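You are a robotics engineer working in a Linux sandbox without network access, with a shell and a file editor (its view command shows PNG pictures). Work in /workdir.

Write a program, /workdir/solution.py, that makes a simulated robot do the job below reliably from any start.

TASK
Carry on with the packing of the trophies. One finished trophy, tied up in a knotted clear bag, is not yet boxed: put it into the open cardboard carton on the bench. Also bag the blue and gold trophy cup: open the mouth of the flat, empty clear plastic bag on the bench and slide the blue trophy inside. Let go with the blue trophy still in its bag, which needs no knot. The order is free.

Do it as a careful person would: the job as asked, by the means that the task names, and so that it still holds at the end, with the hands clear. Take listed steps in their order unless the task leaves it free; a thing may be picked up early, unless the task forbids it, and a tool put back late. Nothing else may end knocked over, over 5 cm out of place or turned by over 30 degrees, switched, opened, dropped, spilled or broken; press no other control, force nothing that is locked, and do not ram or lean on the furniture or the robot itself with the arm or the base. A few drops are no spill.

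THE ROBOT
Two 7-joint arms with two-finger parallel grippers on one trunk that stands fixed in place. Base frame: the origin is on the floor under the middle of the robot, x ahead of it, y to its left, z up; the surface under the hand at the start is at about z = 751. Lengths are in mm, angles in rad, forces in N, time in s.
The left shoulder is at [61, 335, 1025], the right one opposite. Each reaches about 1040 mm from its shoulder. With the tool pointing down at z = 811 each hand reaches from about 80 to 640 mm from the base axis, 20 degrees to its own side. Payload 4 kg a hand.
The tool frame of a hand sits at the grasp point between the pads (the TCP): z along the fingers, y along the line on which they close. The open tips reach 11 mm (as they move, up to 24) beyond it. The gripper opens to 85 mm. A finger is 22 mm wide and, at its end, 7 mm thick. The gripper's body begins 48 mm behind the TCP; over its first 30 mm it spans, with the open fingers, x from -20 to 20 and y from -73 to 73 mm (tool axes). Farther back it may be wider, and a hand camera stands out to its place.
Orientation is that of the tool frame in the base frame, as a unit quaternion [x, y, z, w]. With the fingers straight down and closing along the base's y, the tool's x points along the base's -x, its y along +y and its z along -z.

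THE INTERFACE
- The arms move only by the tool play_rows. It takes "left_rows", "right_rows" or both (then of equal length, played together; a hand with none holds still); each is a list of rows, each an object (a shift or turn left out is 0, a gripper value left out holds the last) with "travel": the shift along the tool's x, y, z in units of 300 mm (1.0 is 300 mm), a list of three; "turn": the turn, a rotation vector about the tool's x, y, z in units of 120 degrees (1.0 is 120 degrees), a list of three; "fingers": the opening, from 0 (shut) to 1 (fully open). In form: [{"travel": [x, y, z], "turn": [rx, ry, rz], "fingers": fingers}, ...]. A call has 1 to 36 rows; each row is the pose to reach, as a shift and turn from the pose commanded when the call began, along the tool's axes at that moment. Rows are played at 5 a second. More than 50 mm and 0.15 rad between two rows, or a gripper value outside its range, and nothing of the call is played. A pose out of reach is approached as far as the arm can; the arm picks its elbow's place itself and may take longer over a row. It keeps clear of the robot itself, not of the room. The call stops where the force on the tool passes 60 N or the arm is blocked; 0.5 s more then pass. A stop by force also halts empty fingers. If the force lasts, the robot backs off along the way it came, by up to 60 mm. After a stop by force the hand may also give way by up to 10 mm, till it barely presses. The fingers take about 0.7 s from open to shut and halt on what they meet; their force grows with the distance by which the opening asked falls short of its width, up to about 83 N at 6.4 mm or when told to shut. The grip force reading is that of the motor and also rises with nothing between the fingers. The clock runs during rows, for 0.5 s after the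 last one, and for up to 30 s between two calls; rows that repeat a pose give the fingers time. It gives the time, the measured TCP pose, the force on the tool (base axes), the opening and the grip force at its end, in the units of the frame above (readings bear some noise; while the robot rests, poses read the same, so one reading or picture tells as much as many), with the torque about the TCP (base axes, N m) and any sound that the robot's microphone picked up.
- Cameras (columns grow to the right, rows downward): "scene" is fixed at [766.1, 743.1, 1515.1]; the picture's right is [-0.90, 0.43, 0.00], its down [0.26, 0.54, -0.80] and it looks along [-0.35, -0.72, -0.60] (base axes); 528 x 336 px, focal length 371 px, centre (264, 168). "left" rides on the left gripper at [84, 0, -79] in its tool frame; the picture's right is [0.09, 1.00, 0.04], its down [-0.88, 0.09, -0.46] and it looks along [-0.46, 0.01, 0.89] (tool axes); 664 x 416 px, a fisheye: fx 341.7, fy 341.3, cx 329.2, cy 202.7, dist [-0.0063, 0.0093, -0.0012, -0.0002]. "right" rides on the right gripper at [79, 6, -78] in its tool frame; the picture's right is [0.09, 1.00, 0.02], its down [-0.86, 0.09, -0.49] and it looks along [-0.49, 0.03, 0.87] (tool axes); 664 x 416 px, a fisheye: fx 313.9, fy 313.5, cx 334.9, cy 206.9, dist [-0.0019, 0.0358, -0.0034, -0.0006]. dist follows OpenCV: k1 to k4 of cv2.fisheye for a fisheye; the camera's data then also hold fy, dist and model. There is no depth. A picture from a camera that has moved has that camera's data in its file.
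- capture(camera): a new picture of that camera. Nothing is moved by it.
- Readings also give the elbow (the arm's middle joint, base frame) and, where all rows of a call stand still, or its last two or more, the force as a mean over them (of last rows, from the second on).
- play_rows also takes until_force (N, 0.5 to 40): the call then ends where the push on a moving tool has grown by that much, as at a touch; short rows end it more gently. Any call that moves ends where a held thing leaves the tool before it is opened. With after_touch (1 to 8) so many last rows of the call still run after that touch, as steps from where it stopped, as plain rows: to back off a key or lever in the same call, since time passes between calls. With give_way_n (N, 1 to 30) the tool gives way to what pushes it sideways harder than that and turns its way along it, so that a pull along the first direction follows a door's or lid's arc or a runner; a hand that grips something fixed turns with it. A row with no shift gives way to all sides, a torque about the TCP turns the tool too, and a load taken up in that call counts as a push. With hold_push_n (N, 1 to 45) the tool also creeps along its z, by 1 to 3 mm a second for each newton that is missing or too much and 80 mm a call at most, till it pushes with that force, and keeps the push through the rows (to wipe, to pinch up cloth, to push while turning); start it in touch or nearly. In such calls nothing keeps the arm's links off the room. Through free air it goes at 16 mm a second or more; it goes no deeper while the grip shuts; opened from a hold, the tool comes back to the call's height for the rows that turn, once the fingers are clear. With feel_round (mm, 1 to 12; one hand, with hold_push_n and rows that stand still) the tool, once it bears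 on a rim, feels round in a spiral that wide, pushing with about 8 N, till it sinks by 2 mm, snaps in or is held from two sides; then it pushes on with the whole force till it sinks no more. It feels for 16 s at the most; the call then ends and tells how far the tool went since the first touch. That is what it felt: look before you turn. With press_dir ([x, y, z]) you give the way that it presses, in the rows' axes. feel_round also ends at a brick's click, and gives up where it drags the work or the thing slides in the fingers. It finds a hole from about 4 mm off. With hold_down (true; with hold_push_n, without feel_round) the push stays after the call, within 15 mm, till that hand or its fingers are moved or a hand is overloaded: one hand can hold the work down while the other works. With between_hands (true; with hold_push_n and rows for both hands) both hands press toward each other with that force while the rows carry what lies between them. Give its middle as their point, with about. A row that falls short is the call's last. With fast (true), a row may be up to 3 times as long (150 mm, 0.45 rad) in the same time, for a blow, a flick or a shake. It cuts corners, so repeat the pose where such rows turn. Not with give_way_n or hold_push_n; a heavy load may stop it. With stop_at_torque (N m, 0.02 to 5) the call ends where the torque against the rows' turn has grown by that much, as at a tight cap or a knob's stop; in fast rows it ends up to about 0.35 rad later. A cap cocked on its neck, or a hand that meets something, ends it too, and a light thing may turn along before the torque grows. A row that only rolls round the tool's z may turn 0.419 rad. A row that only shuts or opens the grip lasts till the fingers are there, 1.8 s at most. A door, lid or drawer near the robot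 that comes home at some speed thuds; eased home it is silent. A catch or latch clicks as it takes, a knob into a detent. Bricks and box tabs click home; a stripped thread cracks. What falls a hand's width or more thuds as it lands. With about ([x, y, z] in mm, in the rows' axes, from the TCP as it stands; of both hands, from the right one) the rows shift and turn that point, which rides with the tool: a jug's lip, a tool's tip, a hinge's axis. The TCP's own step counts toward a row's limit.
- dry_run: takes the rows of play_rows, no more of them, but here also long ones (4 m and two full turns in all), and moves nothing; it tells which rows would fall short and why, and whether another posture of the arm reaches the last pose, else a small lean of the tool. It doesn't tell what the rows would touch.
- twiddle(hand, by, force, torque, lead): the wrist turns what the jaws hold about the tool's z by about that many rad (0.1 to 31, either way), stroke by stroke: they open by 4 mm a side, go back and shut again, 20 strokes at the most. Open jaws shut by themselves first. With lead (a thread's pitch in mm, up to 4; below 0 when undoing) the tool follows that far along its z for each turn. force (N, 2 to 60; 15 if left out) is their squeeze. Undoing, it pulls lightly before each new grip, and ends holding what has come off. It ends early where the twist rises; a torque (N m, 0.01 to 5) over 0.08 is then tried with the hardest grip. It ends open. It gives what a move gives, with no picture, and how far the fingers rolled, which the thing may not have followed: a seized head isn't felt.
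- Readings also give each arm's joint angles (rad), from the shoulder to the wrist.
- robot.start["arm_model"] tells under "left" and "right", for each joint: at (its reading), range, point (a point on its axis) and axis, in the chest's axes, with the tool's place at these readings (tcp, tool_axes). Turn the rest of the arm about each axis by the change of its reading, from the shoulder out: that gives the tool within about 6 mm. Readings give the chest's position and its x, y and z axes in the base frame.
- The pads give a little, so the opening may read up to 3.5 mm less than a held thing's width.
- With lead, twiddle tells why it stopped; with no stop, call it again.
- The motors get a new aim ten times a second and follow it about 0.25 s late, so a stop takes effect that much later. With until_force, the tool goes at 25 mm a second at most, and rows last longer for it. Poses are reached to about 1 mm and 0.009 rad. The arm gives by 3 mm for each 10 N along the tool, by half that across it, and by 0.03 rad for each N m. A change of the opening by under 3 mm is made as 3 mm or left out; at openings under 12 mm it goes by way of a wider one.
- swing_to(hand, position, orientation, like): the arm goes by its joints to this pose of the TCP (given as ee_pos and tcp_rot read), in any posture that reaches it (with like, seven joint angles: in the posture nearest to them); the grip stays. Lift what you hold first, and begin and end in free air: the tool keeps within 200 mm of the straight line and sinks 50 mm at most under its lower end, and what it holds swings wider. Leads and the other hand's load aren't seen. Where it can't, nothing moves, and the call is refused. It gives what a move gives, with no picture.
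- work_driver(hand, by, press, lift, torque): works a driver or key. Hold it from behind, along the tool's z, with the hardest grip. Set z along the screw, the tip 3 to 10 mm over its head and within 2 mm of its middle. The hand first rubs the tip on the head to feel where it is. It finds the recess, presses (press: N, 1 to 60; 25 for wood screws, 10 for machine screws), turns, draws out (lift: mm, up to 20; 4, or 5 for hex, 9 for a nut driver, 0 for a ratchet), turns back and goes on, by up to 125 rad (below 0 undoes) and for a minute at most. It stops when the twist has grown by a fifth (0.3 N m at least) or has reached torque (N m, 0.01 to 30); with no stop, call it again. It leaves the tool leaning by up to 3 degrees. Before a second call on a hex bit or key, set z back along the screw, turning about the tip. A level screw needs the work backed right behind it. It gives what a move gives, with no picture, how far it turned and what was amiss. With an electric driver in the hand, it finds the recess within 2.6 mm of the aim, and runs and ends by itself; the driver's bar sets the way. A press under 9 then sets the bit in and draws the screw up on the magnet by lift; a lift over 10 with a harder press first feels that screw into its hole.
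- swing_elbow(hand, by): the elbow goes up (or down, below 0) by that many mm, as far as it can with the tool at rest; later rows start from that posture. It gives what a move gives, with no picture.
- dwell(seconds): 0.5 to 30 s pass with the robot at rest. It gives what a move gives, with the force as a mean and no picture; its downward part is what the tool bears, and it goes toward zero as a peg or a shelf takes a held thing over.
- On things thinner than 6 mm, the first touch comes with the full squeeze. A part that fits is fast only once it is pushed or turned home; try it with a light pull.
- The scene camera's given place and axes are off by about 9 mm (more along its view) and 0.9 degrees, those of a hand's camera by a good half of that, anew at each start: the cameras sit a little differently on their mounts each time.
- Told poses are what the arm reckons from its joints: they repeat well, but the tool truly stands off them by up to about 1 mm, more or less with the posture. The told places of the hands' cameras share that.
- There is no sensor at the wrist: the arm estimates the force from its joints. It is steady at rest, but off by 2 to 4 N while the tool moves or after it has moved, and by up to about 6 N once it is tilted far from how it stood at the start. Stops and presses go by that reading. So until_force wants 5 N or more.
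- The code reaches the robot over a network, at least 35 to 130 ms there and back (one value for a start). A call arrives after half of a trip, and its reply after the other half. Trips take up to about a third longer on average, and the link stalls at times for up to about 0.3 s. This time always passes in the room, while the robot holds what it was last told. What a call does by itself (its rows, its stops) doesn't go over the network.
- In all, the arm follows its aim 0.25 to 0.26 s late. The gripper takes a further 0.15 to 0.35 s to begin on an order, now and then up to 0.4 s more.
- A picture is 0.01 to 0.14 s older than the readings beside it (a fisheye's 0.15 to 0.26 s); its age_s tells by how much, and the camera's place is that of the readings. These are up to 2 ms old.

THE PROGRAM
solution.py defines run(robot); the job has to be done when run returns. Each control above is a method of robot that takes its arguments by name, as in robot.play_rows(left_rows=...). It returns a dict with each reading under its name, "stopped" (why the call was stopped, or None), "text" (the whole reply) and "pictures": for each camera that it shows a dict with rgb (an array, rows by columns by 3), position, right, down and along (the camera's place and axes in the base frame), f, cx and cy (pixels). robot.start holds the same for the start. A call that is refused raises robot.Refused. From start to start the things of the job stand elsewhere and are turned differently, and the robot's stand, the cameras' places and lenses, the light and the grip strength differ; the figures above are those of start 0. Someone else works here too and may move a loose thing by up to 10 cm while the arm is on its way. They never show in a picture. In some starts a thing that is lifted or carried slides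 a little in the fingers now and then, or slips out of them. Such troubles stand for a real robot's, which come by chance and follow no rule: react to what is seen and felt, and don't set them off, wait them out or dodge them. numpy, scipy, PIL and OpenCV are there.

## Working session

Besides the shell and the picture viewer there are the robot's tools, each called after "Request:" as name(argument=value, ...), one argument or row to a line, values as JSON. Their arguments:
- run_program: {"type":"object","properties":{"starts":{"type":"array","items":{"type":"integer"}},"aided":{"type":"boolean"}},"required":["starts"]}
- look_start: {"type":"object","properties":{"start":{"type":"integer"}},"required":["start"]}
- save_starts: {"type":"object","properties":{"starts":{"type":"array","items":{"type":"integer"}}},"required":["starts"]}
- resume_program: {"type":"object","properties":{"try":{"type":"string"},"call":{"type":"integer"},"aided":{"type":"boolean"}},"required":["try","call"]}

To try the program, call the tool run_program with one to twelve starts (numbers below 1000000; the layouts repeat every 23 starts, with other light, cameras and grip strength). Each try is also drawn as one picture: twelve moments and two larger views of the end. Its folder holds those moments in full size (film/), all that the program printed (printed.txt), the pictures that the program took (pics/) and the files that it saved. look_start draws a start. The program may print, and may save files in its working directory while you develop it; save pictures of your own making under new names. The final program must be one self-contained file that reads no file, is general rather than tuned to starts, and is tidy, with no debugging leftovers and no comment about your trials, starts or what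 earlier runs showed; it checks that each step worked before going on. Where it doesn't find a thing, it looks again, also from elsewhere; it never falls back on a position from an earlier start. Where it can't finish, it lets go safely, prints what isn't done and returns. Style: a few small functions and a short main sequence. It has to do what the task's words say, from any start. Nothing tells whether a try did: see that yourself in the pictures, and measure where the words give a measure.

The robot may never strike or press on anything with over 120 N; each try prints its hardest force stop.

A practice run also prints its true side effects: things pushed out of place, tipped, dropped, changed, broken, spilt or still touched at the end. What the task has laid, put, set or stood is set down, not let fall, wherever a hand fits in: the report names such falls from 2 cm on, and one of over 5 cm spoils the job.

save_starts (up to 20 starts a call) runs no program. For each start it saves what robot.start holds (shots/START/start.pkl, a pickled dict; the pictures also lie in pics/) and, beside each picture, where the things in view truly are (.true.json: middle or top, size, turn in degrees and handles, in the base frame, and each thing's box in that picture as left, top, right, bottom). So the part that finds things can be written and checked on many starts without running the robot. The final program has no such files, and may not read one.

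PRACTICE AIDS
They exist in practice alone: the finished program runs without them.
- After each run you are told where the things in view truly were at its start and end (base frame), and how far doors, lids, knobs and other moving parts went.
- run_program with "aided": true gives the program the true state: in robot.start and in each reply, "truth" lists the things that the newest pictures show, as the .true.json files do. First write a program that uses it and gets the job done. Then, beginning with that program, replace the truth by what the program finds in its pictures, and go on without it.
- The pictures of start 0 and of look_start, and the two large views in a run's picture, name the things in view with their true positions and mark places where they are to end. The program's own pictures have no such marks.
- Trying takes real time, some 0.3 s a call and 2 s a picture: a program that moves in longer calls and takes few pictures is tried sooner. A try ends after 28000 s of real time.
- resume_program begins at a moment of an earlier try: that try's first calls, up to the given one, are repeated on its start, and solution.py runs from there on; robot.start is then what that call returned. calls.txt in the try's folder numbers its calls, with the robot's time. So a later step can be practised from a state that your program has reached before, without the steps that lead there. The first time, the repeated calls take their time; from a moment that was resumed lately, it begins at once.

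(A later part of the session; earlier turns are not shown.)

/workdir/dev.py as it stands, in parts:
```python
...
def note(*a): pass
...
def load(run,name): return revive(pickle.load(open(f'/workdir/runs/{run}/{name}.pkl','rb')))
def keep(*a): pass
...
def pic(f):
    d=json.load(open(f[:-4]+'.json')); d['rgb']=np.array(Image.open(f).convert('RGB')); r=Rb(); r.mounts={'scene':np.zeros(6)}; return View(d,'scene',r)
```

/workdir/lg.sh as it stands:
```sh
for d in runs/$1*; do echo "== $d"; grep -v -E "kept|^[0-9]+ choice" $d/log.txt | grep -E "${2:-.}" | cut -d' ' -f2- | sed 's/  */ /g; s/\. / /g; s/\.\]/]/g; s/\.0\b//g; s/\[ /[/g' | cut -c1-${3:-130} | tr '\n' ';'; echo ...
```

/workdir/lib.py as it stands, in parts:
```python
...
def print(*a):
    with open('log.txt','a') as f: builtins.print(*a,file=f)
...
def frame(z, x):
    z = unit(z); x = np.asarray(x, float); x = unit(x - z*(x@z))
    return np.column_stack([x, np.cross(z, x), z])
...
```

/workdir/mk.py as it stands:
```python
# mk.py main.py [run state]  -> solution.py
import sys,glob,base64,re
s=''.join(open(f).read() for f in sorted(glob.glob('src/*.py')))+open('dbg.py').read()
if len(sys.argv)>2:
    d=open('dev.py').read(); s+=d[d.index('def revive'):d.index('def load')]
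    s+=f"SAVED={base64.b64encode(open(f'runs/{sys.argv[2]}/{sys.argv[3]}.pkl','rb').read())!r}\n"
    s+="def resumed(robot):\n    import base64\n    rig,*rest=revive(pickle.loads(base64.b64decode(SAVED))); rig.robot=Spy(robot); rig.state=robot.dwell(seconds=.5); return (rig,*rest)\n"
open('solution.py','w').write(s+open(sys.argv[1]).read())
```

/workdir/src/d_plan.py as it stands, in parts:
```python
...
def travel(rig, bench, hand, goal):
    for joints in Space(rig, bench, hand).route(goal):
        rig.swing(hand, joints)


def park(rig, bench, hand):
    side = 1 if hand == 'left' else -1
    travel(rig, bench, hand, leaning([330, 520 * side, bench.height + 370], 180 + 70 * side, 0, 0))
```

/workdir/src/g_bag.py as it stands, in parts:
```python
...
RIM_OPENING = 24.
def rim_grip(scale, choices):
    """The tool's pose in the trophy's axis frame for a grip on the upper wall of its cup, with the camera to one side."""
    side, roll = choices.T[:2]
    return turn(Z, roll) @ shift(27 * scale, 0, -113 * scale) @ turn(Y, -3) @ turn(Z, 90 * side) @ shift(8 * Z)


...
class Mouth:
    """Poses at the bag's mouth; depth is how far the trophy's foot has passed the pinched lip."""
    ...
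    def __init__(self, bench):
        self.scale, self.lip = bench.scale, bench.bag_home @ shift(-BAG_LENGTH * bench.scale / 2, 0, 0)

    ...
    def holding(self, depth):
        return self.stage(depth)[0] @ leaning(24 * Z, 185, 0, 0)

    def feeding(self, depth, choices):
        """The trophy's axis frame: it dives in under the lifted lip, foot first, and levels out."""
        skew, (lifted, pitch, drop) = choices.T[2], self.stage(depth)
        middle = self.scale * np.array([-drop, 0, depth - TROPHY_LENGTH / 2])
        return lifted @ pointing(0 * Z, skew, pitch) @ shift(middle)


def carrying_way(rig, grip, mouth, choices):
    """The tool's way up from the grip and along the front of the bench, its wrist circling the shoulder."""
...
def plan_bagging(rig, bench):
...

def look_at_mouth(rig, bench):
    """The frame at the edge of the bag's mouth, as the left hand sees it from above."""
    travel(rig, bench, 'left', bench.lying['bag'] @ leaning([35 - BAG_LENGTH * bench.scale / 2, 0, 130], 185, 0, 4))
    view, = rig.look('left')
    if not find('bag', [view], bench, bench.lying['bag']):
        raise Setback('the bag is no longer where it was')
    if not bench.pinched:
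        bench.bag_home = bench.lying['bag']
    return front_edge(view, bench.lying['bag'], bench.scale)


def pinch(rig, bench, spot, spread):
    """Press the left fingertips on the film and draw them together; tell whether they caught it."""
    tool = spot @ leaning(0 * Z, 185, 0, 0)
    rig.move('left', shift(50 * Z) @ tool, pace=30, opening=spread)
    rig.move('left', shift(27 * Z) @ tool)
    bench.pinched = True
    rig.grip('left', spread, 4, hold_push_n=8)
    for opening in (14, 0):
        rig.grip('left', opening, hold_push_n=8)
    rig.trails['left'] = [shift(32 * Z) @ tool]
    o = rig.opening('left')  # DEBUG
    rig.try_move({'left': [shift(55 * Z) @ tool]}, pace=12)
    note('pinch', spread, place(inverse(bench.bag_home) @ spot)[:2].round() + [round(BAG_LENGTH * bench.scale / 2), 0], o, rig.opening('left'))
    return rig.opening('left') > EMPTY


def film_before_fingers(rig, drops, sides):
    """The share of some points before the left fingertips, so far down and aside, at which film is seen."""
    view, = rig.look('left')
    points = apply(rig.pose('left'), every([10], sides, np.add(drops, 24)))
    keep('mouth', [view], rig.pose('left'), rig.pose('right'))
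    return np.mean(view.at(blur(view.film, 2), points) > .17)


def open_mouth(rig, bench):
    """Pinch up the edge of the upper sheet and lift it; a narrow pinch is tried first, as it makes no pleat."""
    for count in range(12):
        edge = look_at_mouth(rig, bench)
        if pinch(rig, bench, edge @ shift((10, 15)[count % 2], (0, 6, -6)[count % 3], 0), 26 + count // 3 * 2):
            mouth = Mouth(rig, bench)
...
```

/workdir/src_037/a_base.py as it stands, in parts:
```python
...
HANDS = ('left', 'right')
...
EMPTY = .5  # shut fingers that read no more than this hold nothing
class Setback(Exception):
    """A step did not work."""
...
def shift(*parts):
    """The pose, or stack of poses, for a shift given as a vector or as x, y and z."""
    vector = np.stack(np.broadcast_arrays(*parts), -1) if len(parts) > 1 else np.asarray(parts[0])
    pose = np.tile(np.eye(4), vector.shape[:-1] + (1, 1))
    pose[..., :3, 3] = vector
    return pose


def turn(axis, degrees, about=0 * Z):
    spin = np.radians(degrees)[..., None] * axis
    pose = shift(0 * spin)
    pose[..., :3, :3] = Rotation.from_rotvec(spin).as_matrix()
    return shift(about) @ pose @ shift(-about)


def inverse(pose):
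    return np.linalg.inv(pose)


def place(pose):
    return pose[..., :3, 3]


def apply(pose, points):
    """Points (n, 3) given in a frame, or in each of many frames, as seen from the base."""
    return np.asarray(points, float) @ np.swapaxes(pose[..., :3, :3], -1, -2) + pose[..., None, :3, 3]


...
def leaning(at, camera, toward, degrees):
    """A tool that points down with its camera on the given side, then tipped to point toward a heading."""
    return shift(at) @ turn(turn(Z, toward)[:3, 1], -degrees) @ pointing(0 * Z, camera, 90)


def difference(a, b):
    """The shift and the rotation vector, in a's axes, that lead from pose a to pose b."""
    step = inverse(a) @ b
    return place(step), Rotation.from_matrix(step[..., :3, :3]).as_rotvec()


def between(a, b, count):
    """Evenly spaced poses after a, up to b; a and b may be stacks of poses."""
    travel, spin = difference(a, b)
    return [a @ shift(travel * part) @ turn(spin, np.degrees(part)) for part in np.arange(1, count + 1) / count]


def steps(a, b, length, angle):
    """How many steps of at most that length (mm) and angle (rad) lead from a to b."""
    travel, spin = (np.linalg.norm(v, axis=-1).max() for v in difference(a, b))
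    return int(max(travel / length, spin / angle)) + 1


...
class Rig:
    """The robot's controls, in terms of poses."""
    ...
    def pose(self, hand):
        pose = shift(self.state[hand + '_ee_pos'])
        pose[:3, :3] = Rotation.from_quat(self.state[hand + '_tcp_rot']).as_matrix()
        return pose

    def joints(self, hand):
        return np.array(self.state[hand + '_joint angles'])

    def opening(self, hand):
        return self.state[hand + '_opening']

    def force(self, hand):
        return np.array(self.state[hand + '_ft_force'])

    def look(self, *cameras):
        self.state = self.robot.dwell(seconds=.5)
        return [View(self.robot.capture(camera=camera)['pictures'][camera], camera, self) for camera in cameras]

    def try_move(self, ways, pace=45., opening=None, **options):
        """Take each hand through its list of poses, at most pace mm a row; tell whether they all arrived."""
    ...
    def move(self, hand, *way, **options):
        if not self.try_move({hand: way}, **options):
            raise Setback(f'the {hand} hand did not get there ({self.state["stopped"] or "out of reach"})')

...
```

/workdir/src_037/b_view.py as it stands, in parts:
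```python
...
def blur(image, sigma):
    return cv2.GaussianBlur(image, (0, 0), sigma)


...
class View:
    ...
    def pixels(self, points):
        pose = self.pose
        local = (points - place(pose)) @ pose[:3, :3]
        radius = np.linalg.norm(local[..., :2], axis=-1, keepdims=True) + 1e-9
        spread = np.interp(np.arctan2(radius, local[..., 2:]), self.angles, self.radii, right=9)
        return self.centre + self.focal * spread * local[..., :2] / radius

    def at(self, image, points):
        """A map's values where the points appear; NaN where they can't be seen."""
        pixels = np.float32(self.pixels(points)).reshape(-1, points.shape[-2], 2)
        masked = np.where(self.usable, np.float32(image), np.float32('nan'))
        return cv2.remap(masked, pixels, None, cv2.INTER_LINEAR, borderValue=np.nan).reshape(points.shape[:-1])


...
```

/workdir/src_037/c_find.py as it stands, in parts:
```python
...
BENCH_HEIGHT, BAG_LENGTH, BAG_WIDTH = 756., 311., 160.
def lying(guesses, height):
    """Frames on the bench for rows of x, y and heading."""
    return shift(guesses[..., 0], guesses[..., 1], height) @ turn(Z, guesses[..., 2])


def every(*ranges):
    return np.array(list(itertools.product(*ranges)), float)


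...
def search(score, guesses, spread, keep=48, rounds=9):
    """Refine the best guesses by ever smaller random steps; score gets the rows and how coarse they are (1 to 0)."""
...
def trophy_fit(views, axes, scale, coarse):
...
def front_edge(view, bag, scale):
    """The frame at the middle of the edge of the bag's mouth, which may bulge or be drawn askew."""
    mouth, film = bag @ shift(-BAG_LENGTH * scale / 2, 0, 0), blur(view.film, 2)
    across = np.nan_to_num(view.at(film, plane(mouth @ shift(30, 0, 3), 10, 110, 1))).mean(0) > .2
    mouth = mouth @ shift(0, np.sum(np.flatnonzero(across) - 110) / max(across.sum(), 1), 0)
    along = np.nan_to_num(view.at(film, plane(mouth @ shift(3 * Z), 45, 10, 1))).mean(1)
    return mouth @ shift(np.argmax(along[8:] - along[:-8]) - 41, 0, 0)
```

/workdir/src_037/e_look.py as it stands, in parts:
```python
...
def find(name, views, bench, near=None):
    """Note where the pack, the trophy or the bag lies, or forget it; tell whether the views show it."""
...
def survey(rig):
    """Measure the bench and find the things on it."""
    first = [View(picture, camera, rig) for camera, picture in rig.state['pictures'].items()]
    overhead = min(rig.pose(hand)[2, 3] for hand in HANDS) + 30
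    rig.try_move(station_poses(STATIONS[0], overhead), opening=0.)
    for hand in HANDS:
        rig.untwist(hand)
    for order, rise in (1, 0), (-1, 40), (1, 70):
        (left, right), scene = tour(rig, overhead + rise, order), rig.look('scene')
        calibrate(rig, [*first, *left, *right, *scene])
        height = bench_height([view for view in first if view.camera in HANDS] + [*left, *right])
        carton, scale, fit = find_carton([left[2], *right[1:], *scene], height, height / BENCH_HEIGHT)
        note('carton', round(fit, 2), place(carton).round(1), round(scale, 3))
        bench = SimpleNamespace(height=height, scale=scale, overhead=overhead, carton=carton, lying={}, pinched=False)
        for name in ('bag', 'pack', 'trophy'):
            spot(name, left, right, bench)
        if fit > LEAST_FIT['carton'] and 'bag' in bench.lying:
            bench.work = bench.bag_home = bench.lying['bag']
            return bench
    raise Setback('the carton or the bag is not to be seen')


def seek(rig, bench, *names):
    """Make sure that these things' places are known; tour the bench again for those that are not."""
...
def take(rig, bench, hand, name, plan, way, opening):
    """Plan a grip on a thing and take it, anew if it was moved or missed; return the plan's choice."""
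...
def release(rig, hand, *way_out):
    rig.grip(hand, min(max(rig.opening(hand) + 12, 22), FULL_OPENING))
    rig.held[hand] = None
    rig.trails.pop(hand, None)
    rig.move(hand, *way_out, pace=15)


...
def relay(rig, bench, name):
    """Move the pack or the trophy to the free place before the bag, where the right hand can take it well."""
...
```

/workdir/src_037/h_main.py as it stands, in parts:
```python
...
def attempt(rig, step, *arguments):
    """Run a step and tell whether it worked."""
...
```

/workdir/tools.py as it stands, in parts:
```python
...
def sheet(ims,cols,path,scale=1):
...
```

```bash
cd /workdir && python - <<'E'
p='src/g_bag.py'; s=open(p).read()
a=s.index('def look_at_mouth')
s=s[:a]+'''def look_at_mouth(rig, bench):
    """The frame at the edge of the bag's mouth, as the left hand sees it from above."""
    for _ in range(2):
        before = bench.lying['bag']
        travel(rig, bench, 'left', before @ leaning([35 - BAG_LENGTH * bench.scale / 2, 0, 130], 185, 0, 4))
        view, = rig.look('left')
        if not bench.pinched and not find('bag', [view], bench, before):
            raise Setback('the bag is no longer where it was')
        if steps(before, bench.lying['bag'], 25, .15) == 1:
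            break
    return front_edge(view, bench.lying['bag'], bench.scale)


def pinch(rig, bench, spot, spread):
    """Press the left fingertips on the film and draw them together; tell whether they caught it."""
    tool = spot @ leaning(0 * Z, 185, 0, 0)
    rig.move('left', shift(50 * Z) @ tool, pace=30, opening=spread)
    rig.move('left', shift(27 * Z) @ tool)
    bench.pinched = True
    rig.grip('left', spread, 4, hold_push_n=8)
    rig.grip('left', 15, hold_push_n=8)
    rig.move('left', shift(3 * Z) @ rig.pose('left'))
    rig.grip('left', 0)
    rig.trails['left'] = [shift(32 * Z) @ tool]
    o = rig.opening('left')  # DEBUG
    rig.try_move({'left': [shift(55 * Z) @ tool]}, pace=12)
    note('pinch', spread, place(inverse(Mouth(bench).lip) @ spot)[:2].round(), o, rig.opening('left'))
    return rig.opening('left') > EMPTY


def film_before_fingers(rig, drops, sides):
    """The share of some points before the left fingertips, so far down and aside, at which film is seen."""
    view, = rig.look('left')
    points = apply(rig.pose('left'), every([10], sides, np.add(drops, 24)))
    keep('mouth', [view], rig.pose('left'), rig.pose('right'))
    return np.mean(view.at(blur(view.film, 2), points) > .17)


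def open_mouth(rig, bench):
    """Pinch up the edge of the upper sheet and lift it; narrow pinches come first, as they make no pleat."""
    for inset, spread in (18, 24), (0, 26), (3, 30), (6, 36), (6, 42), (6, 28), (6, 34):
        if pinch(rig, bench, look_at_mouth(rig, bench) @ shift(inset * X), spread):
            mouth = Mouth(bench)
            lifted = rig.try_move({'left': [mouth.holding(mouth.DEPTHS[0])]}, pace=12)
            if lifted and film_before_fingers(rig, range(30, 90, 10), (-10, 0, 10)) > .9 and rig.opening('left') > EMPTY:
                return mouth
            note('mouth not open', lifted, rig.opening('left'))
            rig.try_move({'left': rig.trails['left'][:1]}, pace=15)
        release(rig, 'left', shift(30 * Z) @ rig.pose('left'))
    raise Setback('the mouth of the bag did not open')


def measure_held(rig, bench):
    """Note how the trophy sits in the right hand, as the cameras show it."""
    views, tool, held = rig.look(*HANDS), rig.pose('right'), rig.held['right']
    play = np.array([3, 2, 8, 2, 5])

    def slid(guesses):
        return shift(guesses[..., :3]) @ turn(X, guesses[..., 3]) @ turn(Y, guesses[..., 4]) @ held

    def score(guesses, coarse):
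        return trophy_fit(views, tool @ slid(guesses), bench.scale, coarse / 2) - ((guesses / play) ** 2).sum(1) / 200

    best, fit = search(score, every([0], [0], range(-6, 19, 6), [-3, 0, 3], range(-12, 13, 3)), play / 2, keep=12)
    note('in hand', best.round(1), round(fit, 2), 'foot', apply(slid(best) - held, [113 * bench.scale * Z]).round())
    keep('held', views, tool, held, slid(best))
    rig.held['right'] = slid(best)


def feed(rig, mouth, choice):
    """Slide the trophy in under the lifted lip while the left hand draws the lip over it."""
    grip = inverse(rig.held['right'])
    for depths in np.split(mouth.DEPTHS, 6):
        ways = {'left': [mouth.holding(depth) for depth in depths],
                'right': [mouth.feeding(depth, choice) @ grip for depth in depths]}
        arrived = rig.try_move(ways, pace=20, until_force=9)
        note('feed', depths[-1].round(), arrived, *[(rig.opening(h), rig.force(h).round().tolist()) for h in HANDS])
        keep('feed', rig.look(*HANDS), rig.pose('left'), rig.pose('right'))
        if not arrived or rig.opening('left') <= EMPTY:
            raise Setback('the trophy did not slide into the bag')


def bag_trophy(rig, bench):
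    seek(rig, bench, 'trophy', 'bag')
    for hand in HANDS:
        park(rig, bench, hand)
    if plan_bagging(rig, bench) is None:
        relay(rig, bench, 'trophy')
    keep('state', rig, bench)
    mouth = open_mouth(rig, bench)
    choice = take(rig, bench, 'right', 'trophy', plan_bagging, rim_way, RIM_OPENING)
    rig.move('right', *carrying_way(rig, rig.pose('right'), mouth, choice), pace=30)
    rig.move('right', mouth.feeding(mouth.DEPTHS[0], choice) @ inverse(rig.held['right']), pace=20)
    measure_held(rig, bench)
    keep('ready', rig, bench, choice, mouth)
    finish(rig, bench, choice, mouth)


def finish(rig, bench, choice, mouth):
    feed(rig, mouth, choice)
    keep('fed', rig, bench, choice, mouth)
    release(rig, 'right', rig.pose('right') @ shift(-110 * Z))
    keep('feed', rig.look(*HANDS), rig.pose('left'), rig.pose('right'))
    rig.try_move({'left': [mouth.lip @ leaning([5, 0, 24 + 85 * bench.scale], 185, 0, 0)]}, pace=12, until_force=6)
    release(rig, 'left', shift(100 * Z) @ rig.pose('left'))
    rig.move('left', mouth.lip @ leaning([110, 0, 220], 185, 0, 15))
    keep('feed', rig.look(*HANDS), rig.pose('left'), rig.pose('right'))
'''
s=s.replace("bench.bag_home @","bench.lying['bag'] @")
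open(p,'w').write(s)
p='src/e_look.py'; s=open(p).read()
s=s.replace("bench.work = bench.bag_home = bench.lying['bag']","bench.work = bench.lying['bag']")
open(p,'w').write(s)
E
cat > e25.py <<'E'

def run(robot):
    rig = Rig(robot); bench = survey(rig)
    attempt(rig, bag_trophy, bench)
E
cat > fv.py <<'E'
from dev import *
# fv.py run cams(l/r/lr) scale [slice]
ims=[];sc=float(sys.argv[3]); rows=[]
for d in sorted(glob.glob('runs/'+sys.argv[1]+'*')):
    fs=sorted(glob.glob(d+'/mouth*.pkl'),key=lambda f:(len(f),f))[-1:]+sorted(glob.glob(d+'/feed*.pkl'),key=lambda f:(len(f),f))
    if len(sys.argv)>4: fs=eval('fs['+sys.argv[4]+']')
    for cam in sys.argv[2]:
        row=[]
        for f in fs:
            vs=[v for v in load(d[5:],os.path.basename(f)[:-4])[0] if v.camera[0]==cam]
            im=vs[0].rgb[30:350,150:510].copy() if vs else np.zeros((320,360,3),np.uint8)
            cv2.putText(im,d.split('start')[1]+' '+os.path.basename(f)[:-4],(5,24),0,.8,(255,0,0),2); row.append(im)
        rows.append(row)
n=max(map(len,rows))
sheet([r[i] if i<len(r) else np.zeros((320,360,3),np.uint8) for r in rows for i in range(n)],n*max(1,int(1500/(360*sc))//n),'v/s.png',sc)
E
python mk.py e25.py
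```

```text
(no output)
```

Request:
run_program(
  starts=[23,24,35,37],
)

```text
start 23: the program ran to its end; ended at 205 s after 130 calls; force stops 0; side effects: bag was pushed out of place; stock cup lies mostly off the cloth; picture: runs/038_start23/film.png
truly, at the start (base frame, mm): knotted trophy pack middle [364.0, 293.0, 775.0], turned -1.0 degrees; packing carton middle [704.0, -302.0, 822.0], turned -83.0 degrees; trophy cup middle [398.0, -217.0, 783.0], turned 86.0 degrees; clear plastic bag middle [660.0, 24.0, 753.0]; packing carton near flap middle [512.0, -327.0, 944.0], turned to 140.3 degrees (shut 0.0, open 140.0); packing carton left flap middle [680.0, -119.0, 953.0], turned to 125.1 degrees (shut 0.0, open 125.0); trophy cup middle [585.0, 314.0, 783.0], turned -104.0 degrees; trophy lid middle [626.0, -193.0, 794.0], turned -68.0 degrees; bagged trophy middle [640.0, -308.0, 788.0]; trophy cup middle [641.0, -311.0, 790.0], turned -68.0 degrees; packing carton right flap middle [724.0, -462.0, 963.0], turned to 104.0 degrees (shut 0.0, open 110.0)
truly, at the end (base frame, mm): knotted trophy pack middle [364.0, 293.0, 775.0], turned -1.0 degrees; packing carton middle [704.0, -302.0, 822.0], turned -83.0 degrees; trophy cup middle [398.0, -217.0, 783.0], turned 86.0 degrees; clear plastic bag middle [596.0, -13.0, 761.0]; trophy lid middle [626.0, -193.0, 794.0], turned -68.0 degrees; packing carton left flap middle [680.0, -118.0, 952.0], turned to 125.4 degrees (shut 0.0, open 125.0); packing carton near flap middle [511.0, -327.0, 944.0], turned to 140.7 degrees (shut 0.0, open 140.0); trophy cup middle [585.0, 314.0, 783.0], turned -104.0 degrees; trophy lid middle [753.0, -177.0, 794.0], turned -78.0 degrees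; bagged trophy middle [640.0, -308.0, 788.0]; trophy cup middle [641.0, -311.0, 790.0], turned -68.0 degrees; trophy cup middle [833.0, 188.0, 792.0], turned 157.0 degrees; bagged trophy middle [767.0, -292.0, 788.0]; trophy cup middle [768.0, -294.0, 790.0], turned -78.0 degrees; packing carton right flap middle [724.0, -462.0, 963.0], turned to 104.1 degrees (shut 0.0, open 110.0)
truly, parts that move: packing carton near flap turns from 0 (shut) to 140 (open) degrees: 140.3 at the start, 140.3 to 140.7 on the way, 140.7 at the end; packing carton left flap turns from 0 (shut) to 125 (open) degrees: 125.1 at the start, 125.1 to 125.4 on the way, 125.4 at the end; packing carton right flap turns from 0 (shut) to 110 (open) degrees: 104 at the start, 104 to 104.1 on the way, 104.1 at the end
Setback: the mouth of the bag did not open

start 24: the program ran to its end; ended at 174 s after 82 calls; force stops 0; side effects: stock cup is still touched; bag is still touched; stock cup lies mostly off the cloth; picture: runs/038_start24/film.png
truly, at the start (base frame, mm): knotted trophy pack middle [386.0, 374.0, 891.0], turned 9.0 degrees; packing carton middle [770.0, -505.0, 945.0], turned -13.0 degrees; trophy cup middle [406.0, -204.0, 901.0], turned 90.0 degrees; clear plastic bag middle [725.0, 93.0, 867.0]; packing carton left flap middle [566.0, -457.0, 1093.0], turned to 125.1 degrees (shut 0.0, open 125.0)
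truly, at the end (base frame, mm): knotted trophy pack middle [386.0, 374.0, 891.0], turned 9.0 degrees; packing carton middle [770.0, -505.0, 945.0], turned -13.0 degrees; trophy cup middle [375.0, 196.0, 1019.0], turned 40.0 degrees; clear plastic bag middle [706.0, 69.0, 890.0]; trophy cup middle [614.0, 414.0, 901.0], turned -99.0 degrees; trophy cup middle [906.0, 293.0, 910.0], turned 161.0 degrees
truly, parts that move: packing carton left flap turns from 0 (shut) to 125 (open) degrees: 125.1 at the start, 125.1 to 125.1 on the way, 125.1 at the end; packing carton rear flap turns from 0 (shut) to 110 (open) degrees: 96 at the start, 96 to 96 on the way, 96 at the end; packing carton near flap turns from 0 (shut) to 140 (open) degrees: 140.3 at the start, 140.3 to 140.3 on the way, 140.3 at the end
Setback: the right hand did not get there (out of reach)

start 35: the program ran to its end; ended at 178 s after 94 calls; force stops 0; side effects: stock cup is still touched; bag is still touched; stock cup lies mostly off the cloth; picture: runs/038_start35/film.png
truly, at the start (base frame, mm): knotted trophy pack middle [312.0, 338.0, 764.0], turned 32.0 degrees; packing carton middle [789.0, -457.0, 810.0], turned 5.0 degrees; trophy cup middle [395.0, -156.0, 772.0], turned 97.0 degrees; clear plastic bag middle [638.0, 126.0, 743.0]
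truly, at the end (base frame, mm): knotted trophy pack middle [312.0, 338.0, 764.0], turned 32.0 degrees; packing carton middle [789.0, -457.0, 810.0], turned 5.0 degrees; trophy cup middle [315.0, 173.0, 869.0], turned 56.0 degrees; clear plastic bag middle [634.0, 115.0, 763.0]; trophy cup middle [515.0, 390.0, 772.0], turned -74.0 degrees; trophy cup middle [774.0, 312.0, 780.0], turned -155.0 degrees; weighing tray middle [901.0, 109.0, 760.0], turned 6.0 degrees; shallow crate middle [765.0, 427.0, 791.0], turned 6.0 degrees; trophy cup middle [768.0, 427.0, 779.0], turned -3.0 degrees; trophy lid middle [889.0, 324.0, 784.0], turned -155.0 degrees
truly, parts that move: packing carton left flap turns from 0 (shut) to 125 (open) degrees: 125 at the start, 125 to 125 on the way, 125 at the end; packing carton near flap turns from 0 (shut) to 140 (open) degrees: 140.1 at the start, 140.1 to 140.1 on the way, 140.1 at the end; packing carton rear flap turns from 0 (shut) to 110 (open) degrees: 96 at the start, 96 to 96 on the way, 96 at the end
Setback: the right hand did not get there (out of reach)

start 37: the program ran to its end; ended at 178 s after 94 calls; force stops 0; side effects: stock cup is still touched; bag is still touched; stock cup lies mostly off the cloth; picture: runs/038_start37/film.png
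truly, at the start (base frame, mm): knotted trophy pack middle [333.0, 365.0, 881.0], turned 22.0 degrees; packing carton middle [903.0, -524.0, 934.0], turned -78.0 degrees; trophy cup middle [362.0, -211.0, 890.0], turned 92.0 degrees; clear plastic bag middle [664.0, 95.0, 857.0]
truly, at the end (base frame, mm): knotted trophy pack middle [322.0, 369.0, 881.0], turned 16.0 degrees; packing carton middle [903.0, -524.0, 934.0], turned -78.0 degrees; trophy cup middle [311.0, 174.0, 994.0], turned 49.0 degrees; clear plastic bag middle [646.0, 94.0, 888.0]; trophy cup middle [543.0, 408.0, 890.0], turned -78.0 degrees; trophy cup middle [835.0, 300.0, 899.0], turned 163.0 degrees
truly, parts that move: packing carton near flap turns from 0 (shut) to 140 (open) degrees: 140.3 at the start, 140.3 to 140.3 on the way, 140.3 at the end; packing carton right flap turns from 0 (shut) to 110 (open) degrees: 104 at the start, 104 to 104 on the way, 104 at the end; packing carton left flap turns from 0 (shut) to 125 (open) degrees: 125.1 at the start, 125.1 to 125.1 on the way, 125.1 at the end
Setback: the right hand did not get there (out of reach)
```

```bash
cd /workdir; bash lg.sh 038 'pinch|mouth|held|trophy|SET|STOP' 60; grep -h choice runs/038_start{24,35,37}/log.txt | cut -d']' -f1 | sed 's/  */ /g'; tail -2 runs/038_start24/calls.txt | cut -c1-300; python - <<'E'
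from dev import *
ims=[]
for s in (23,24,35,37):
  for f in sorted(glob.glob(f'runs/038_start{s}/mouth*.pkl')):
    v=load(f'038_start{s}',os.path.basename(f)[:-4])[0][0]; im=v.rgb[60:330,160:500].copy(); cv2.putText(im,f'{s} '+f[-5],(5,24),0,.8,(255,0,0),2); ims.append(im)
sheet(ims,6,'v/s.png',.7)
E
```

```text
== runs/038_start23
find trophy 0.62 [397 -218 778];pinch 24 [16 -4] 0 0;pinch 26 [-2 -2] 0 0;pinch 30 [-7 -11] 0 0;pinch 36 [-15 -13] 1.6 1.6;mouth not open True 1.6;pinch 42 [-7 -5] 1.6 1.6;mouth not open True 1.6;pinch 28 [-13 -13] 1.6 1.6;mouth not open True 1.6;pinch 34 [-18 -23] 2 2;mouth not open True 2;SETBACK the mouth of the bag did not open 205.3;
== runs/038_start24
find trophy 0.61 [404 -204 895];pinch 24 [13 -3] 0.8 0.5;pinch 26 [-8 -2] 0 0;pinch 30 [-11 -6] 1.5 1.5;find trophy 0.63 [-1 4 -6];find trophy 0.33 [-1 13 -11];held 4.5 50.7;SETBACK the right hand did not get there (out of reach) 173.;
== runs/038_start35
find trophy 0.59 [395 -156 767];pinch 24 [14 -2] 0 0;pinch 26 [-4 -7] 0 0;pinch 30 [-2 -14] 0 0;pinch 36 [-1 -21] 0.8 0.8;find trophy 0.54 [-1 2 -6];find trophy 0.41 [-1 9 -11];held 4.8 69.3;SETBACK the right hand did not get there (out of reach) 178.;
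== runs/038_start37
find trophy 0.59 [361 -211 884];pinch 24 [14 -3] 0 0;pinch 26 [-4 -6] 0 0;pinch 30 [-3 -7] 0 0;pinch 36 [-6 -4] 1.7 1.7;find trophy 0.59 [-1 3 -7];find trophy 0.39 [-1 8 -6];held 6.4 31.7;SETBACK the right hand did not get there (out of reach) 177.;
111 choice [ 1. 7. -0. 2. 3. 5. 1. -7. -4. 66. -15.
334 choice [ 1. 6. 0. -5. -3. -0. 3. -15. -5. 63. 14.
109 choice [ 1. -2. 0. 35. -5. 4. -9. -25. 13. -0. -16.
346 choice [ 1. -1. 3. 6. -1. -4. -11. -34. -24. -0. -7.
110 choice [ 1. 0. -6. 6. -10. -5. -13. -28. -31. 12. -7.
358 choice [ 1. -5. -9. 20. -9. 2. -13. -36. 8. 8. 11.
81 165.0 s play_rows
82 173.5 s play_rows
```

View /workdir/v/s.png

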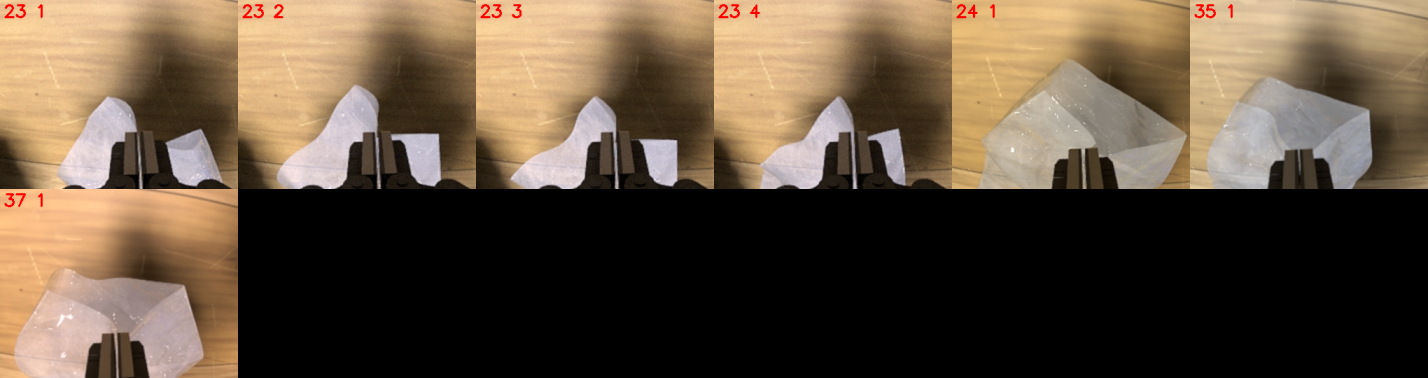

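```bash
cd /workdir && cat > solution.py <<'E'
def run(robot):
    print(robot.start['text'][:1100])
E
```

```text
(no output)
```

Request:
resume_program(
  try="038_start24",
  call=82,
)

```text
start 24: the program ran to its end; ended at 174 s after 0 calls; force stops 0; side effects: stock cup is still touched; bag is still touched; stock cup lies mostly off the cloth; picture: runs/039_start24/film.png
truly, at the start (base frame, mm): knotted trophy pack middle [386.0, 374.0, 891.0], turned 9.0 degrees; packing carton middle [770.0, -505.0, 945.0], turned -13.0 degrees; trophy cup middle [406.0, -204.0, 901.0], turned 90.0 degrees; clear plastic bag middle [725.0, 93.0, 867.0]; packing carton left flap middle [566.0, -457.0, 1093.0], turned to 125.1 degrees (shut 0.0, open 125.0)
truly, at the end (base frame, mm): knotted trophy pack middle [386.0, 374.0, 891.0], turned 9.0 degrees; packing carton middle [770.0, -505.0, 945.0], turned -13.0 degrees; trophy cup middle [375.0, 196.0, 1019.0], turned 40.0 degrees; clear plastic bag middle [706.0, 69.0, 890.0]; trophy cup middle [614.0, 414.0, 901.0], turned -99.0 degrees; trophy cup middle [906.0, 293.0, 910.0], turned 161.0 degrees
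truly, parts that move: packing carton left flap turns from 0 (shut) to 125 (open) degrees: 125.1 at the start, 125.1 to 125.1 on the way, 125.1 at the end; packing carton rear flap turns from 0 (shut) to 110 (open) degrees: 96 at the start, 96 to 96 on the way, 96 at the end; packing carton near flap turns from 0 (shut) to 140 (open) degrees: 140.3 at the start, 140.3 to 140.3 on the way, 140.3 at the end
time: 173.5
left_ee_pos: [583.5, 92.2, 1000.2]
left_tcp_rot: [-0.06, 0.998, 0.0, -0.002]
left_ft_force: [-1.1, 1.1, 1.7]
left_wrist_torque: [-0.04, -0.05, -0.09]
left_opening: 1.5
left_finger_force: 6.4
left_joint angles: [0.414, 0.679, -0.019, 1.026, 0.01, 1.438, 2.59]
left_elbow: [304.0, 228.0, 1352.2]
right_ee_pos: [310.2, 156.9, 1124.2]
right_tcp_rot: [0.739, -0.574, 0.189, -0.298]
right_ft_force: [0.1, 2.7, -2.0]
right_wrist_torque: [-0.24, 0.01, -0.1]
right_opening: 4.0
right_finger_force: 50.2
right_joint angles: [1.192, 0.298, -0.325, 1.518, -2.309, -1.141, 0.045]
right_elbow: [110.1, -218.9, 1426.8]
right joints allow a turn about the tool's z of: [3.142, -3.142]
chest position: [-0.1, 0.0, 1024.7]
chest axes: [[1.0, 0.0, 0.0], [0.0, 1.0, 0.0], [0.0, 0.0, 1.0]]
```

```bash
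cd /workdir && cat > e26.py <<'E'

def run(robot):
    rig,bench=resumed(robot); m=Mouth(bench); c=np.array([1,6,0,-5,-3,0,3,-15,-5,63,14.])
    way=carrying_way(rig,bench.lying['trophy']@rim_grip(bench.scale,c),m,c); way.append(m.feeding(-75,c)@rim_grip(bench.scale,c))
    print(place(np.array(way)).round().tolist())
    for w in way[-2:]:
        part=np.array(between(rig.pose('right'),w,8))
        rows=[dict(travel=(t/300).tolist(),turn=(np.degrees(s)/120).tolist()) for t,s in zip(*difference(rig.pose('right'),part))]
        print(robot.dry_run(right_rows=rows)['text'][:400])
        print(rig.try_move({'right':[w]},pace=30),difference(rig.pose('right'),w),rig.joints('right'))
E
python mk.py e26.py 038_start24 state1
```

```text
(no output)
```

Request:
resume_program(
  try="038_start24",
  call=82,
)

```text
start 24: the program ran to its end; ended at 177 s after 5 calls; force stops 0; side effects: stock cup is still touched; bag is still touched; stock cup lies mostly off the cloth; picture: runs/040_start24/film.png
truly, at the start (base frame, mm): knotted trophy pack middle [386.0, 374.0, 891.0], turned 9.0 degrees; packing carton middle [770.0, -505.0, 945.0], turned -13.0 degrees; trophy cup middle [406.0, -204.0, 901.0], turned 90.0 degrees; clear plastic bag middle [725.0, 93.0, 867.0]; packing carton left flap middle [566.0, -457.0, 1093.0], turned to 125.1 degrees (shut 0.0, open 125.0)
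truly, at the end (base frame, mm): knotted trophy pack middle [386.0, 374.0, 891.0], turned 9.0 degrees; packing carton middle [770.0, -505.0, 945.0], turned -13.0 degrees; trophy cup middle [406.0, 108.0, 1085.0], turned 21.0 degrees; clear plastic bag middle [706.0, 69.0, 890.0]; trophy cup middle [614.0, 414.0, 901.0], turned -99.0 degrees; trophy cup middle [906.0, 293.0, 910.0], turned 161.0 degrees
truly, parts that move: packing carton left flap turns from 0 (shut) to 125 (open) degrees: 125.1 at the start, 125.1 to 125.1 on the way, 125.1 at the end
[[392.0, -289.0, 1007.0], [372.0, -91.0, 997.0], [321.0, 163.0, 1065.0], [291.0, 199.0, 1113.0], [311.0, 170.0, 1135.0], [322.0, 93.0, 1182.0]]
every row is in reach
True (array([-0.32,  0.05, -0.37]), array([ 0.01, -0.  , -0.  ])) [ 1.21  0.34 -0.32  1.41 -2.33 -1.22  0.05]
every row is in reach
True (array([-0.66, -0.27,  0.61]), array([-0.,  0., -0.])) [ 1.29  0.28 -0.27  1.42 -2.24 -1.48 -0.2 ]
```

```bash
cd /workdir && for d in runs/00* runs/01* runs/020*; do n=$(grep -c hold_push $d/solution.py); [ $n -gt 0 ] && echo "$d: $(grep -m1 -B1 hold_push $d/solution.py | tail -1 | sed 's/  */ /g' | cut -c1-110) || $(grep -iE 'pinch|shut|clos|lift' $d/printed.txt | head -2 | sed 's/  */ /g' | cut -c1-70 | tr '\n' ';')"; done | cut -c6-; for r in 026 027 028 029 030 033; do for d in runs/$r*; do echo $d $(cat $d/printed.txt $d/log.txt 2>/dev/null | sed 's/  */ /g' | tr '\n' ';' | cut -c1-330); done; done
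```

```text
003_start0:  if s.last['stopped'] or opt.get('hold_push_n') or opt.get('give_way_n') or np.linalg.norm(s.pose(h)[0]-s.cmd[ || [{'name': 'knotted trophy pack', 'centre': [357.0, 290.0, 775.0], 'siz;
004_start0:  if s.last['stopped'] or opt.get('hold_push_n') or opt.get('give_way_n') or np.linalg.norm(s.pose(h)[0]-s.cmd[ || 
005_start0:  if s.last['stopped'] or opt.get('hold_push_n') or opt.get('give_way_n') or np.linalg.norm(s.pose(h)[0]-s.cmd[ || 
006_start0:  if s.last['stopped'] or opt.get('hold_push_n') or opt.get('give_way_n') or np.linalg.norm(s.pose(h)[0]-s.cmd[ || 
007_start0:  if s.last['stopped'] or opt.get('hold_push_n') or opt.get('give_way_n') or np.linalg.norm(s.pose(h)[0]-s.cmd[ || 
008_start0:  if s.last['stopped'] or opt.get('hold_push_n') or opt.get('give_way_n') or np.linalg.norm(s.pose(h)[0]-s.cmd[ || 
009_start0:  if s.last['stopped'] or opt.get('hold_push_n') or opt.get('give_way_n') or np.linalg.norm(s.pose(h)[0]-s.cmd[ || 
010_start20:  if s.last['stopped'] or opt.get('hold_push_n') or opt.get('give_way_n') or np.linalg.norm(s.pose(h)[0]-s.cmd[ || 
011_start12:  if s.last['stopped'] or opt.get('hold_push_n') or opt.get('give_way_n') or np.linalg.norm(s.pose(h)[0]-s.cmd[ || 
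011_start14:  if s.last['stopped'] or opt.get('hold_push_n') or opt.get('give_way_n') or np.linalg.norm(s.pose(h)[0]-s.cmd[ || 
011_start20:  if s.last['stopped'] or opt.get('hold_push_n') or opt.get('give_way_n') or np.linalg.norm(s.pose(h)[0]-s.cmd[ || 
012_start14:  if s.last['stopped'] or opt.get('hold_push_n') or opt.get('give_way_n') or np.linalg.norm(s.pose(h)[0]-s.cmd[ || pinch 36 4 1.12 [0.7, 1.6, 4.8] 0.0 19.2 22;pinch 36 4 1.12 [-1.7, 1.5, 4.2] 1.5 3.6 65;
013_start14:  if s.last['stopped'] or opt.get('hold_push_n') or opt.get('give_way_n') or np.linalg.norm(s.pose(h)[0]-s.cmd[ || pinch 36 4 1.12 [-1.1, -0.8, 3.4] 0.0 17.1 48;pinch 36 4 1.12 [-0.6, -0.1, 4.2] 1.5 25.0 80;
014_start14:  if s.last['stopped'] or opt.get('hold_push_n') or opt.get('give_way_n') or np.linalg.norm(s.pose(h)[0]-s.cmd[ || lift 27.0 3.3 20.7;
015_start14:  if s.last['stopped'] or opt.get('hold_push_n') or opt.get('give_way_n') or np.linalg.norm(s.pose(h)[0]-s.cmd[ || lift 50.4 7.2 24.8 [1.3, 0.9, -0.8];
016_start14:  if s.last['stopped'] or opt.get('hold_push_n') or opt.get('give_way_n') or np.linalg.norm(s.pose(h)[0]-s.cmd[ || pinch 42 4 1.12 [-1.3, -0.3, 3.8] 1.5 6.1 66;
016_start20:  if s.last['stopped'] or opt.get('hold_push_n') or opt.get('give_way_n') or np.linalg.norm(s.pose(h)[0]-s.cmd[ || pinch 42 4 1.01 [0.9, 1.5, 3.7] 1.7 9.8 70;
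017_start14:  if s.last['stopped'] or opt.get('hold_push_n') or opt.get('give_way_n') or np.linalg.norm(s.pose(h)[0]-s.cmd[ || 
019_start20:  if s.last['stopped'] or opt.get('hold_push_n') or opt.get('give_way_n') or np.linalg.norm(s.pose(h)[0]-s.cmd[ || {'stopped': None, 'text': 'right hand would fall short: row 3 (row 3: ;
019_start6:  if s.last['stopped'] or opt.get('hold_push_n') or opt.get('give_way_n') or np.linalg.norm(s.pose(h)[0]-s.cmd[ || {'stopped': None, 'text': 'right hand would fall short: row 3 (row 3: ;
runs/028_start35 45 270 27 42 4 -> 0.0 47.6 None;74 270 12 42 4 -> 0.0 41.1 None;108 185 5 42 4 -> 0.0 49.2 None;141 185 14 42 4 -> 0.0 47.6 None;
runs/028_start37 41 270 27 42 4 -> 0.0 25.2 None;86 270 12 42 4 -> 1.7 33.3 None;162 185 5 42 4 -> 0.0 0.0 None;217 185 14 42 4 -> 1.7 33.0 None;
runs/029_start35 34 48.24573378839591 48.4 25.6 [0.2 2.1 3.5] None;38 33.16894197952219 33.1 25.6 [0.1 2.1 3.5] None;44 18.092150170648463 18.5 25.4 [0. 1.3 2.7] None;52 0 0.0 24.7 [0. 1.1 4.6] None;57 45 0.0 44.6 [-0.1 1.1 0.9] None;60 75 0.0 75.1 [ 0.9 1.1 -0.6] None;
runs/029_start37 35 37.61365187713311 37.2 24.0 [ 0.6 -1.4 2.6] None;41 25.85938566552901 26.3 24.2 [ 0.6 -1.3 3.1] None;51 14.105119453924914 13.7 24.5 [ 0.7 -1.6 3.1] None;84 0 1.1 24.2 [-0.3 -1.4 4.1] None;91 45 1.1 44.5 [-0.9 -1.8 0.1] None;97 75 1.1 75.4 [ 0.4 -2.5 0.6] None;
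runs/030_start35 99 14 0 (40, 26, 14, 0) 8 -> 1.6 1.6 z 23.7 25.0 f 3.8 7.6 moved [135. -79.];128 14 0 (14, 0) 8 -> 0.0 0.0 z 25.2 24.8 f 1.0 8.1 moved [-1. -4.];155 14 0 (14, 0) 4 -> 0.0 0.0 z 25.1 24.6 f 1.8 4.0 moved [1. 8.];180 14 0 (14, 0) 15 -> 0.0 0.0 z 24.9 24.6 f 1.5 14.7 moved [-5. 4.];200 -3 0 (14, 0) 8 -> 0.0 0.0 z 25.0 24.7 f 1.3 7.
runs/030_start37 72 14 0 (40, 26, 14, 0) 8 -> 1.7 1.7 z 22.9 24.2 f 1.9 8.9 moved [154. -82.];105 14 0 (14, 0) 8 -> 0.0 0.0 z 24.4 23.9 f 0.5 7.9 moved [-1. -7.];130 14 0 (14, 0) 4 -> 0.0 0.0 z 24.5 24.2 f 1.8 3.8 moved [-0. -2.];174 14 0 (14, 0) 15 -> 0.8 0.8 z 24.5 24.1 f 2.6 14.6 moved [ 1. -5.];198 -3 0 (14, 0) 8 -> 0.0 0.0 z 24.3 23.9 f 1.9
runs/033_start35 187 -2 [(-27, 0.0, 25.3), (-18, 0.0, 25.1), (-9, 0.0, 25.0), (0, 0.0, 25.0), (9, 0.0, 24.9), (18, 0.0, 24.9), (27, 0.0, 24.9)] [[3.0, 73.0], [-37.0, -46.0], [249.0, -146.0], [296.0, 3.0]];372 12 [(-27, 0.8, 25.0), (-18, 0.0, 25.3), (-9, 0.0, 25.3), (0, 0.0, 25.2), (9, 0.0, 25.2), (18, 0.0, 25.1), (27, 0.0, 25.1)] [[-22.0, 87.0],
runs/033_start37 222 -2 [(-27, 0.0, 24.4), (-18, 0.0, 24.4), (-9, 1.1, 24.4), (0, 0.0, 24.4), (9, 0.0, 24.4), (18, 0.0, 24.4), (27, 0.0, 24.5)] [[-12.0, 67.0], [-23.0, -86.0], [326.0, -112.0], [336.0, 68.0]];404 12 [(-27, 1.7, 24.5), (-18, 0.0, 24.5), (-9, 0.0, 24.5), (0, 0.8, 24.5), (9, 0.0, 24.5), (18, 0.0, 24.4), (27, 0.0, 24.6)] [[-28.0, 27.
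```

```bash
cd /workdir && python - <<'E'
from dev import *
ims=[]
for s in (24,35):
    d=f'038_start{s}'; views,B,near,frame=load(d,'near_bag1'); k=B.scale; M=frame@shift(-BAG_LENGTH*k/2,0,2)
    fs=[f for f in sorted(glob.glob(f'runs/{d}/pics/*_left.png')) if int(os.path.basename(f)[:3])>21]
    for f in fs[:4]:
        v=pic(f); v.mounts={'scene':views[0].mounts['left']}
        y,x=np.meshgrid(np.linspace(-100,100,360)*k,np.linspace(-30,80,198)*k); g=apply(M,np.c_[x.ravel(),y.ravel(),0*x.ravel()]).reshape(198,360,3)
        im=cv2.remap(v.rgb,np.float32(v.pixels(g)),None,cv2.INTER_CUBIC).astype(np.float32); b=np.log(im[...,2]+5)-.7*np.log(im[...,0]+5)
        lo,hi=np.percentile(b[70:150,80:280],[1,99.5]); b=np.clip((b-lo)/(hi-lo)*170+70,0,255).astype(np.uint8); ims.append(np.dstack([b]*3))
sheet(ims,4,'v/s.png',1)
E
```

```text
(no output)
```

View /workdir/v/s.png

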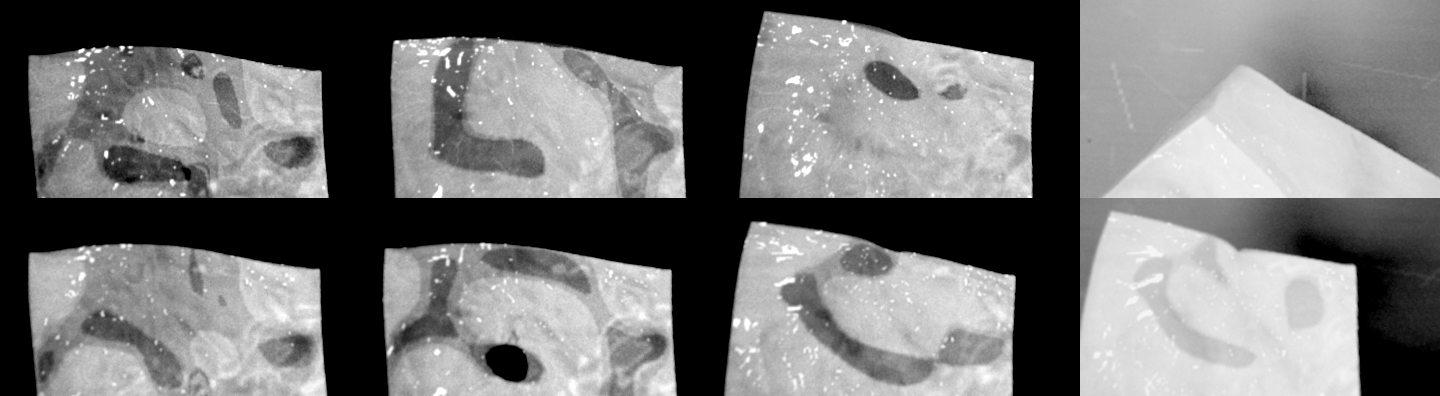

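```bash
cd /workdir && python - <<'E'
from dev import *
ims=[]
for s in (25,32,23,24,29,26,35,36):
    f=sorted(glob.glob(f'runs/034_start{s}/pics/*_left.png'))[-1]; im=np.array(Image.open(f).convert('RGB'))[60:330,160:500].copy(); cv2.putText(im,f'{s}',(5,30),0,1.1,(255,0,0),2); ims.append(im)
sheet(ims,8,'v/s.png',.53)
E
```

```text
(no output)
```

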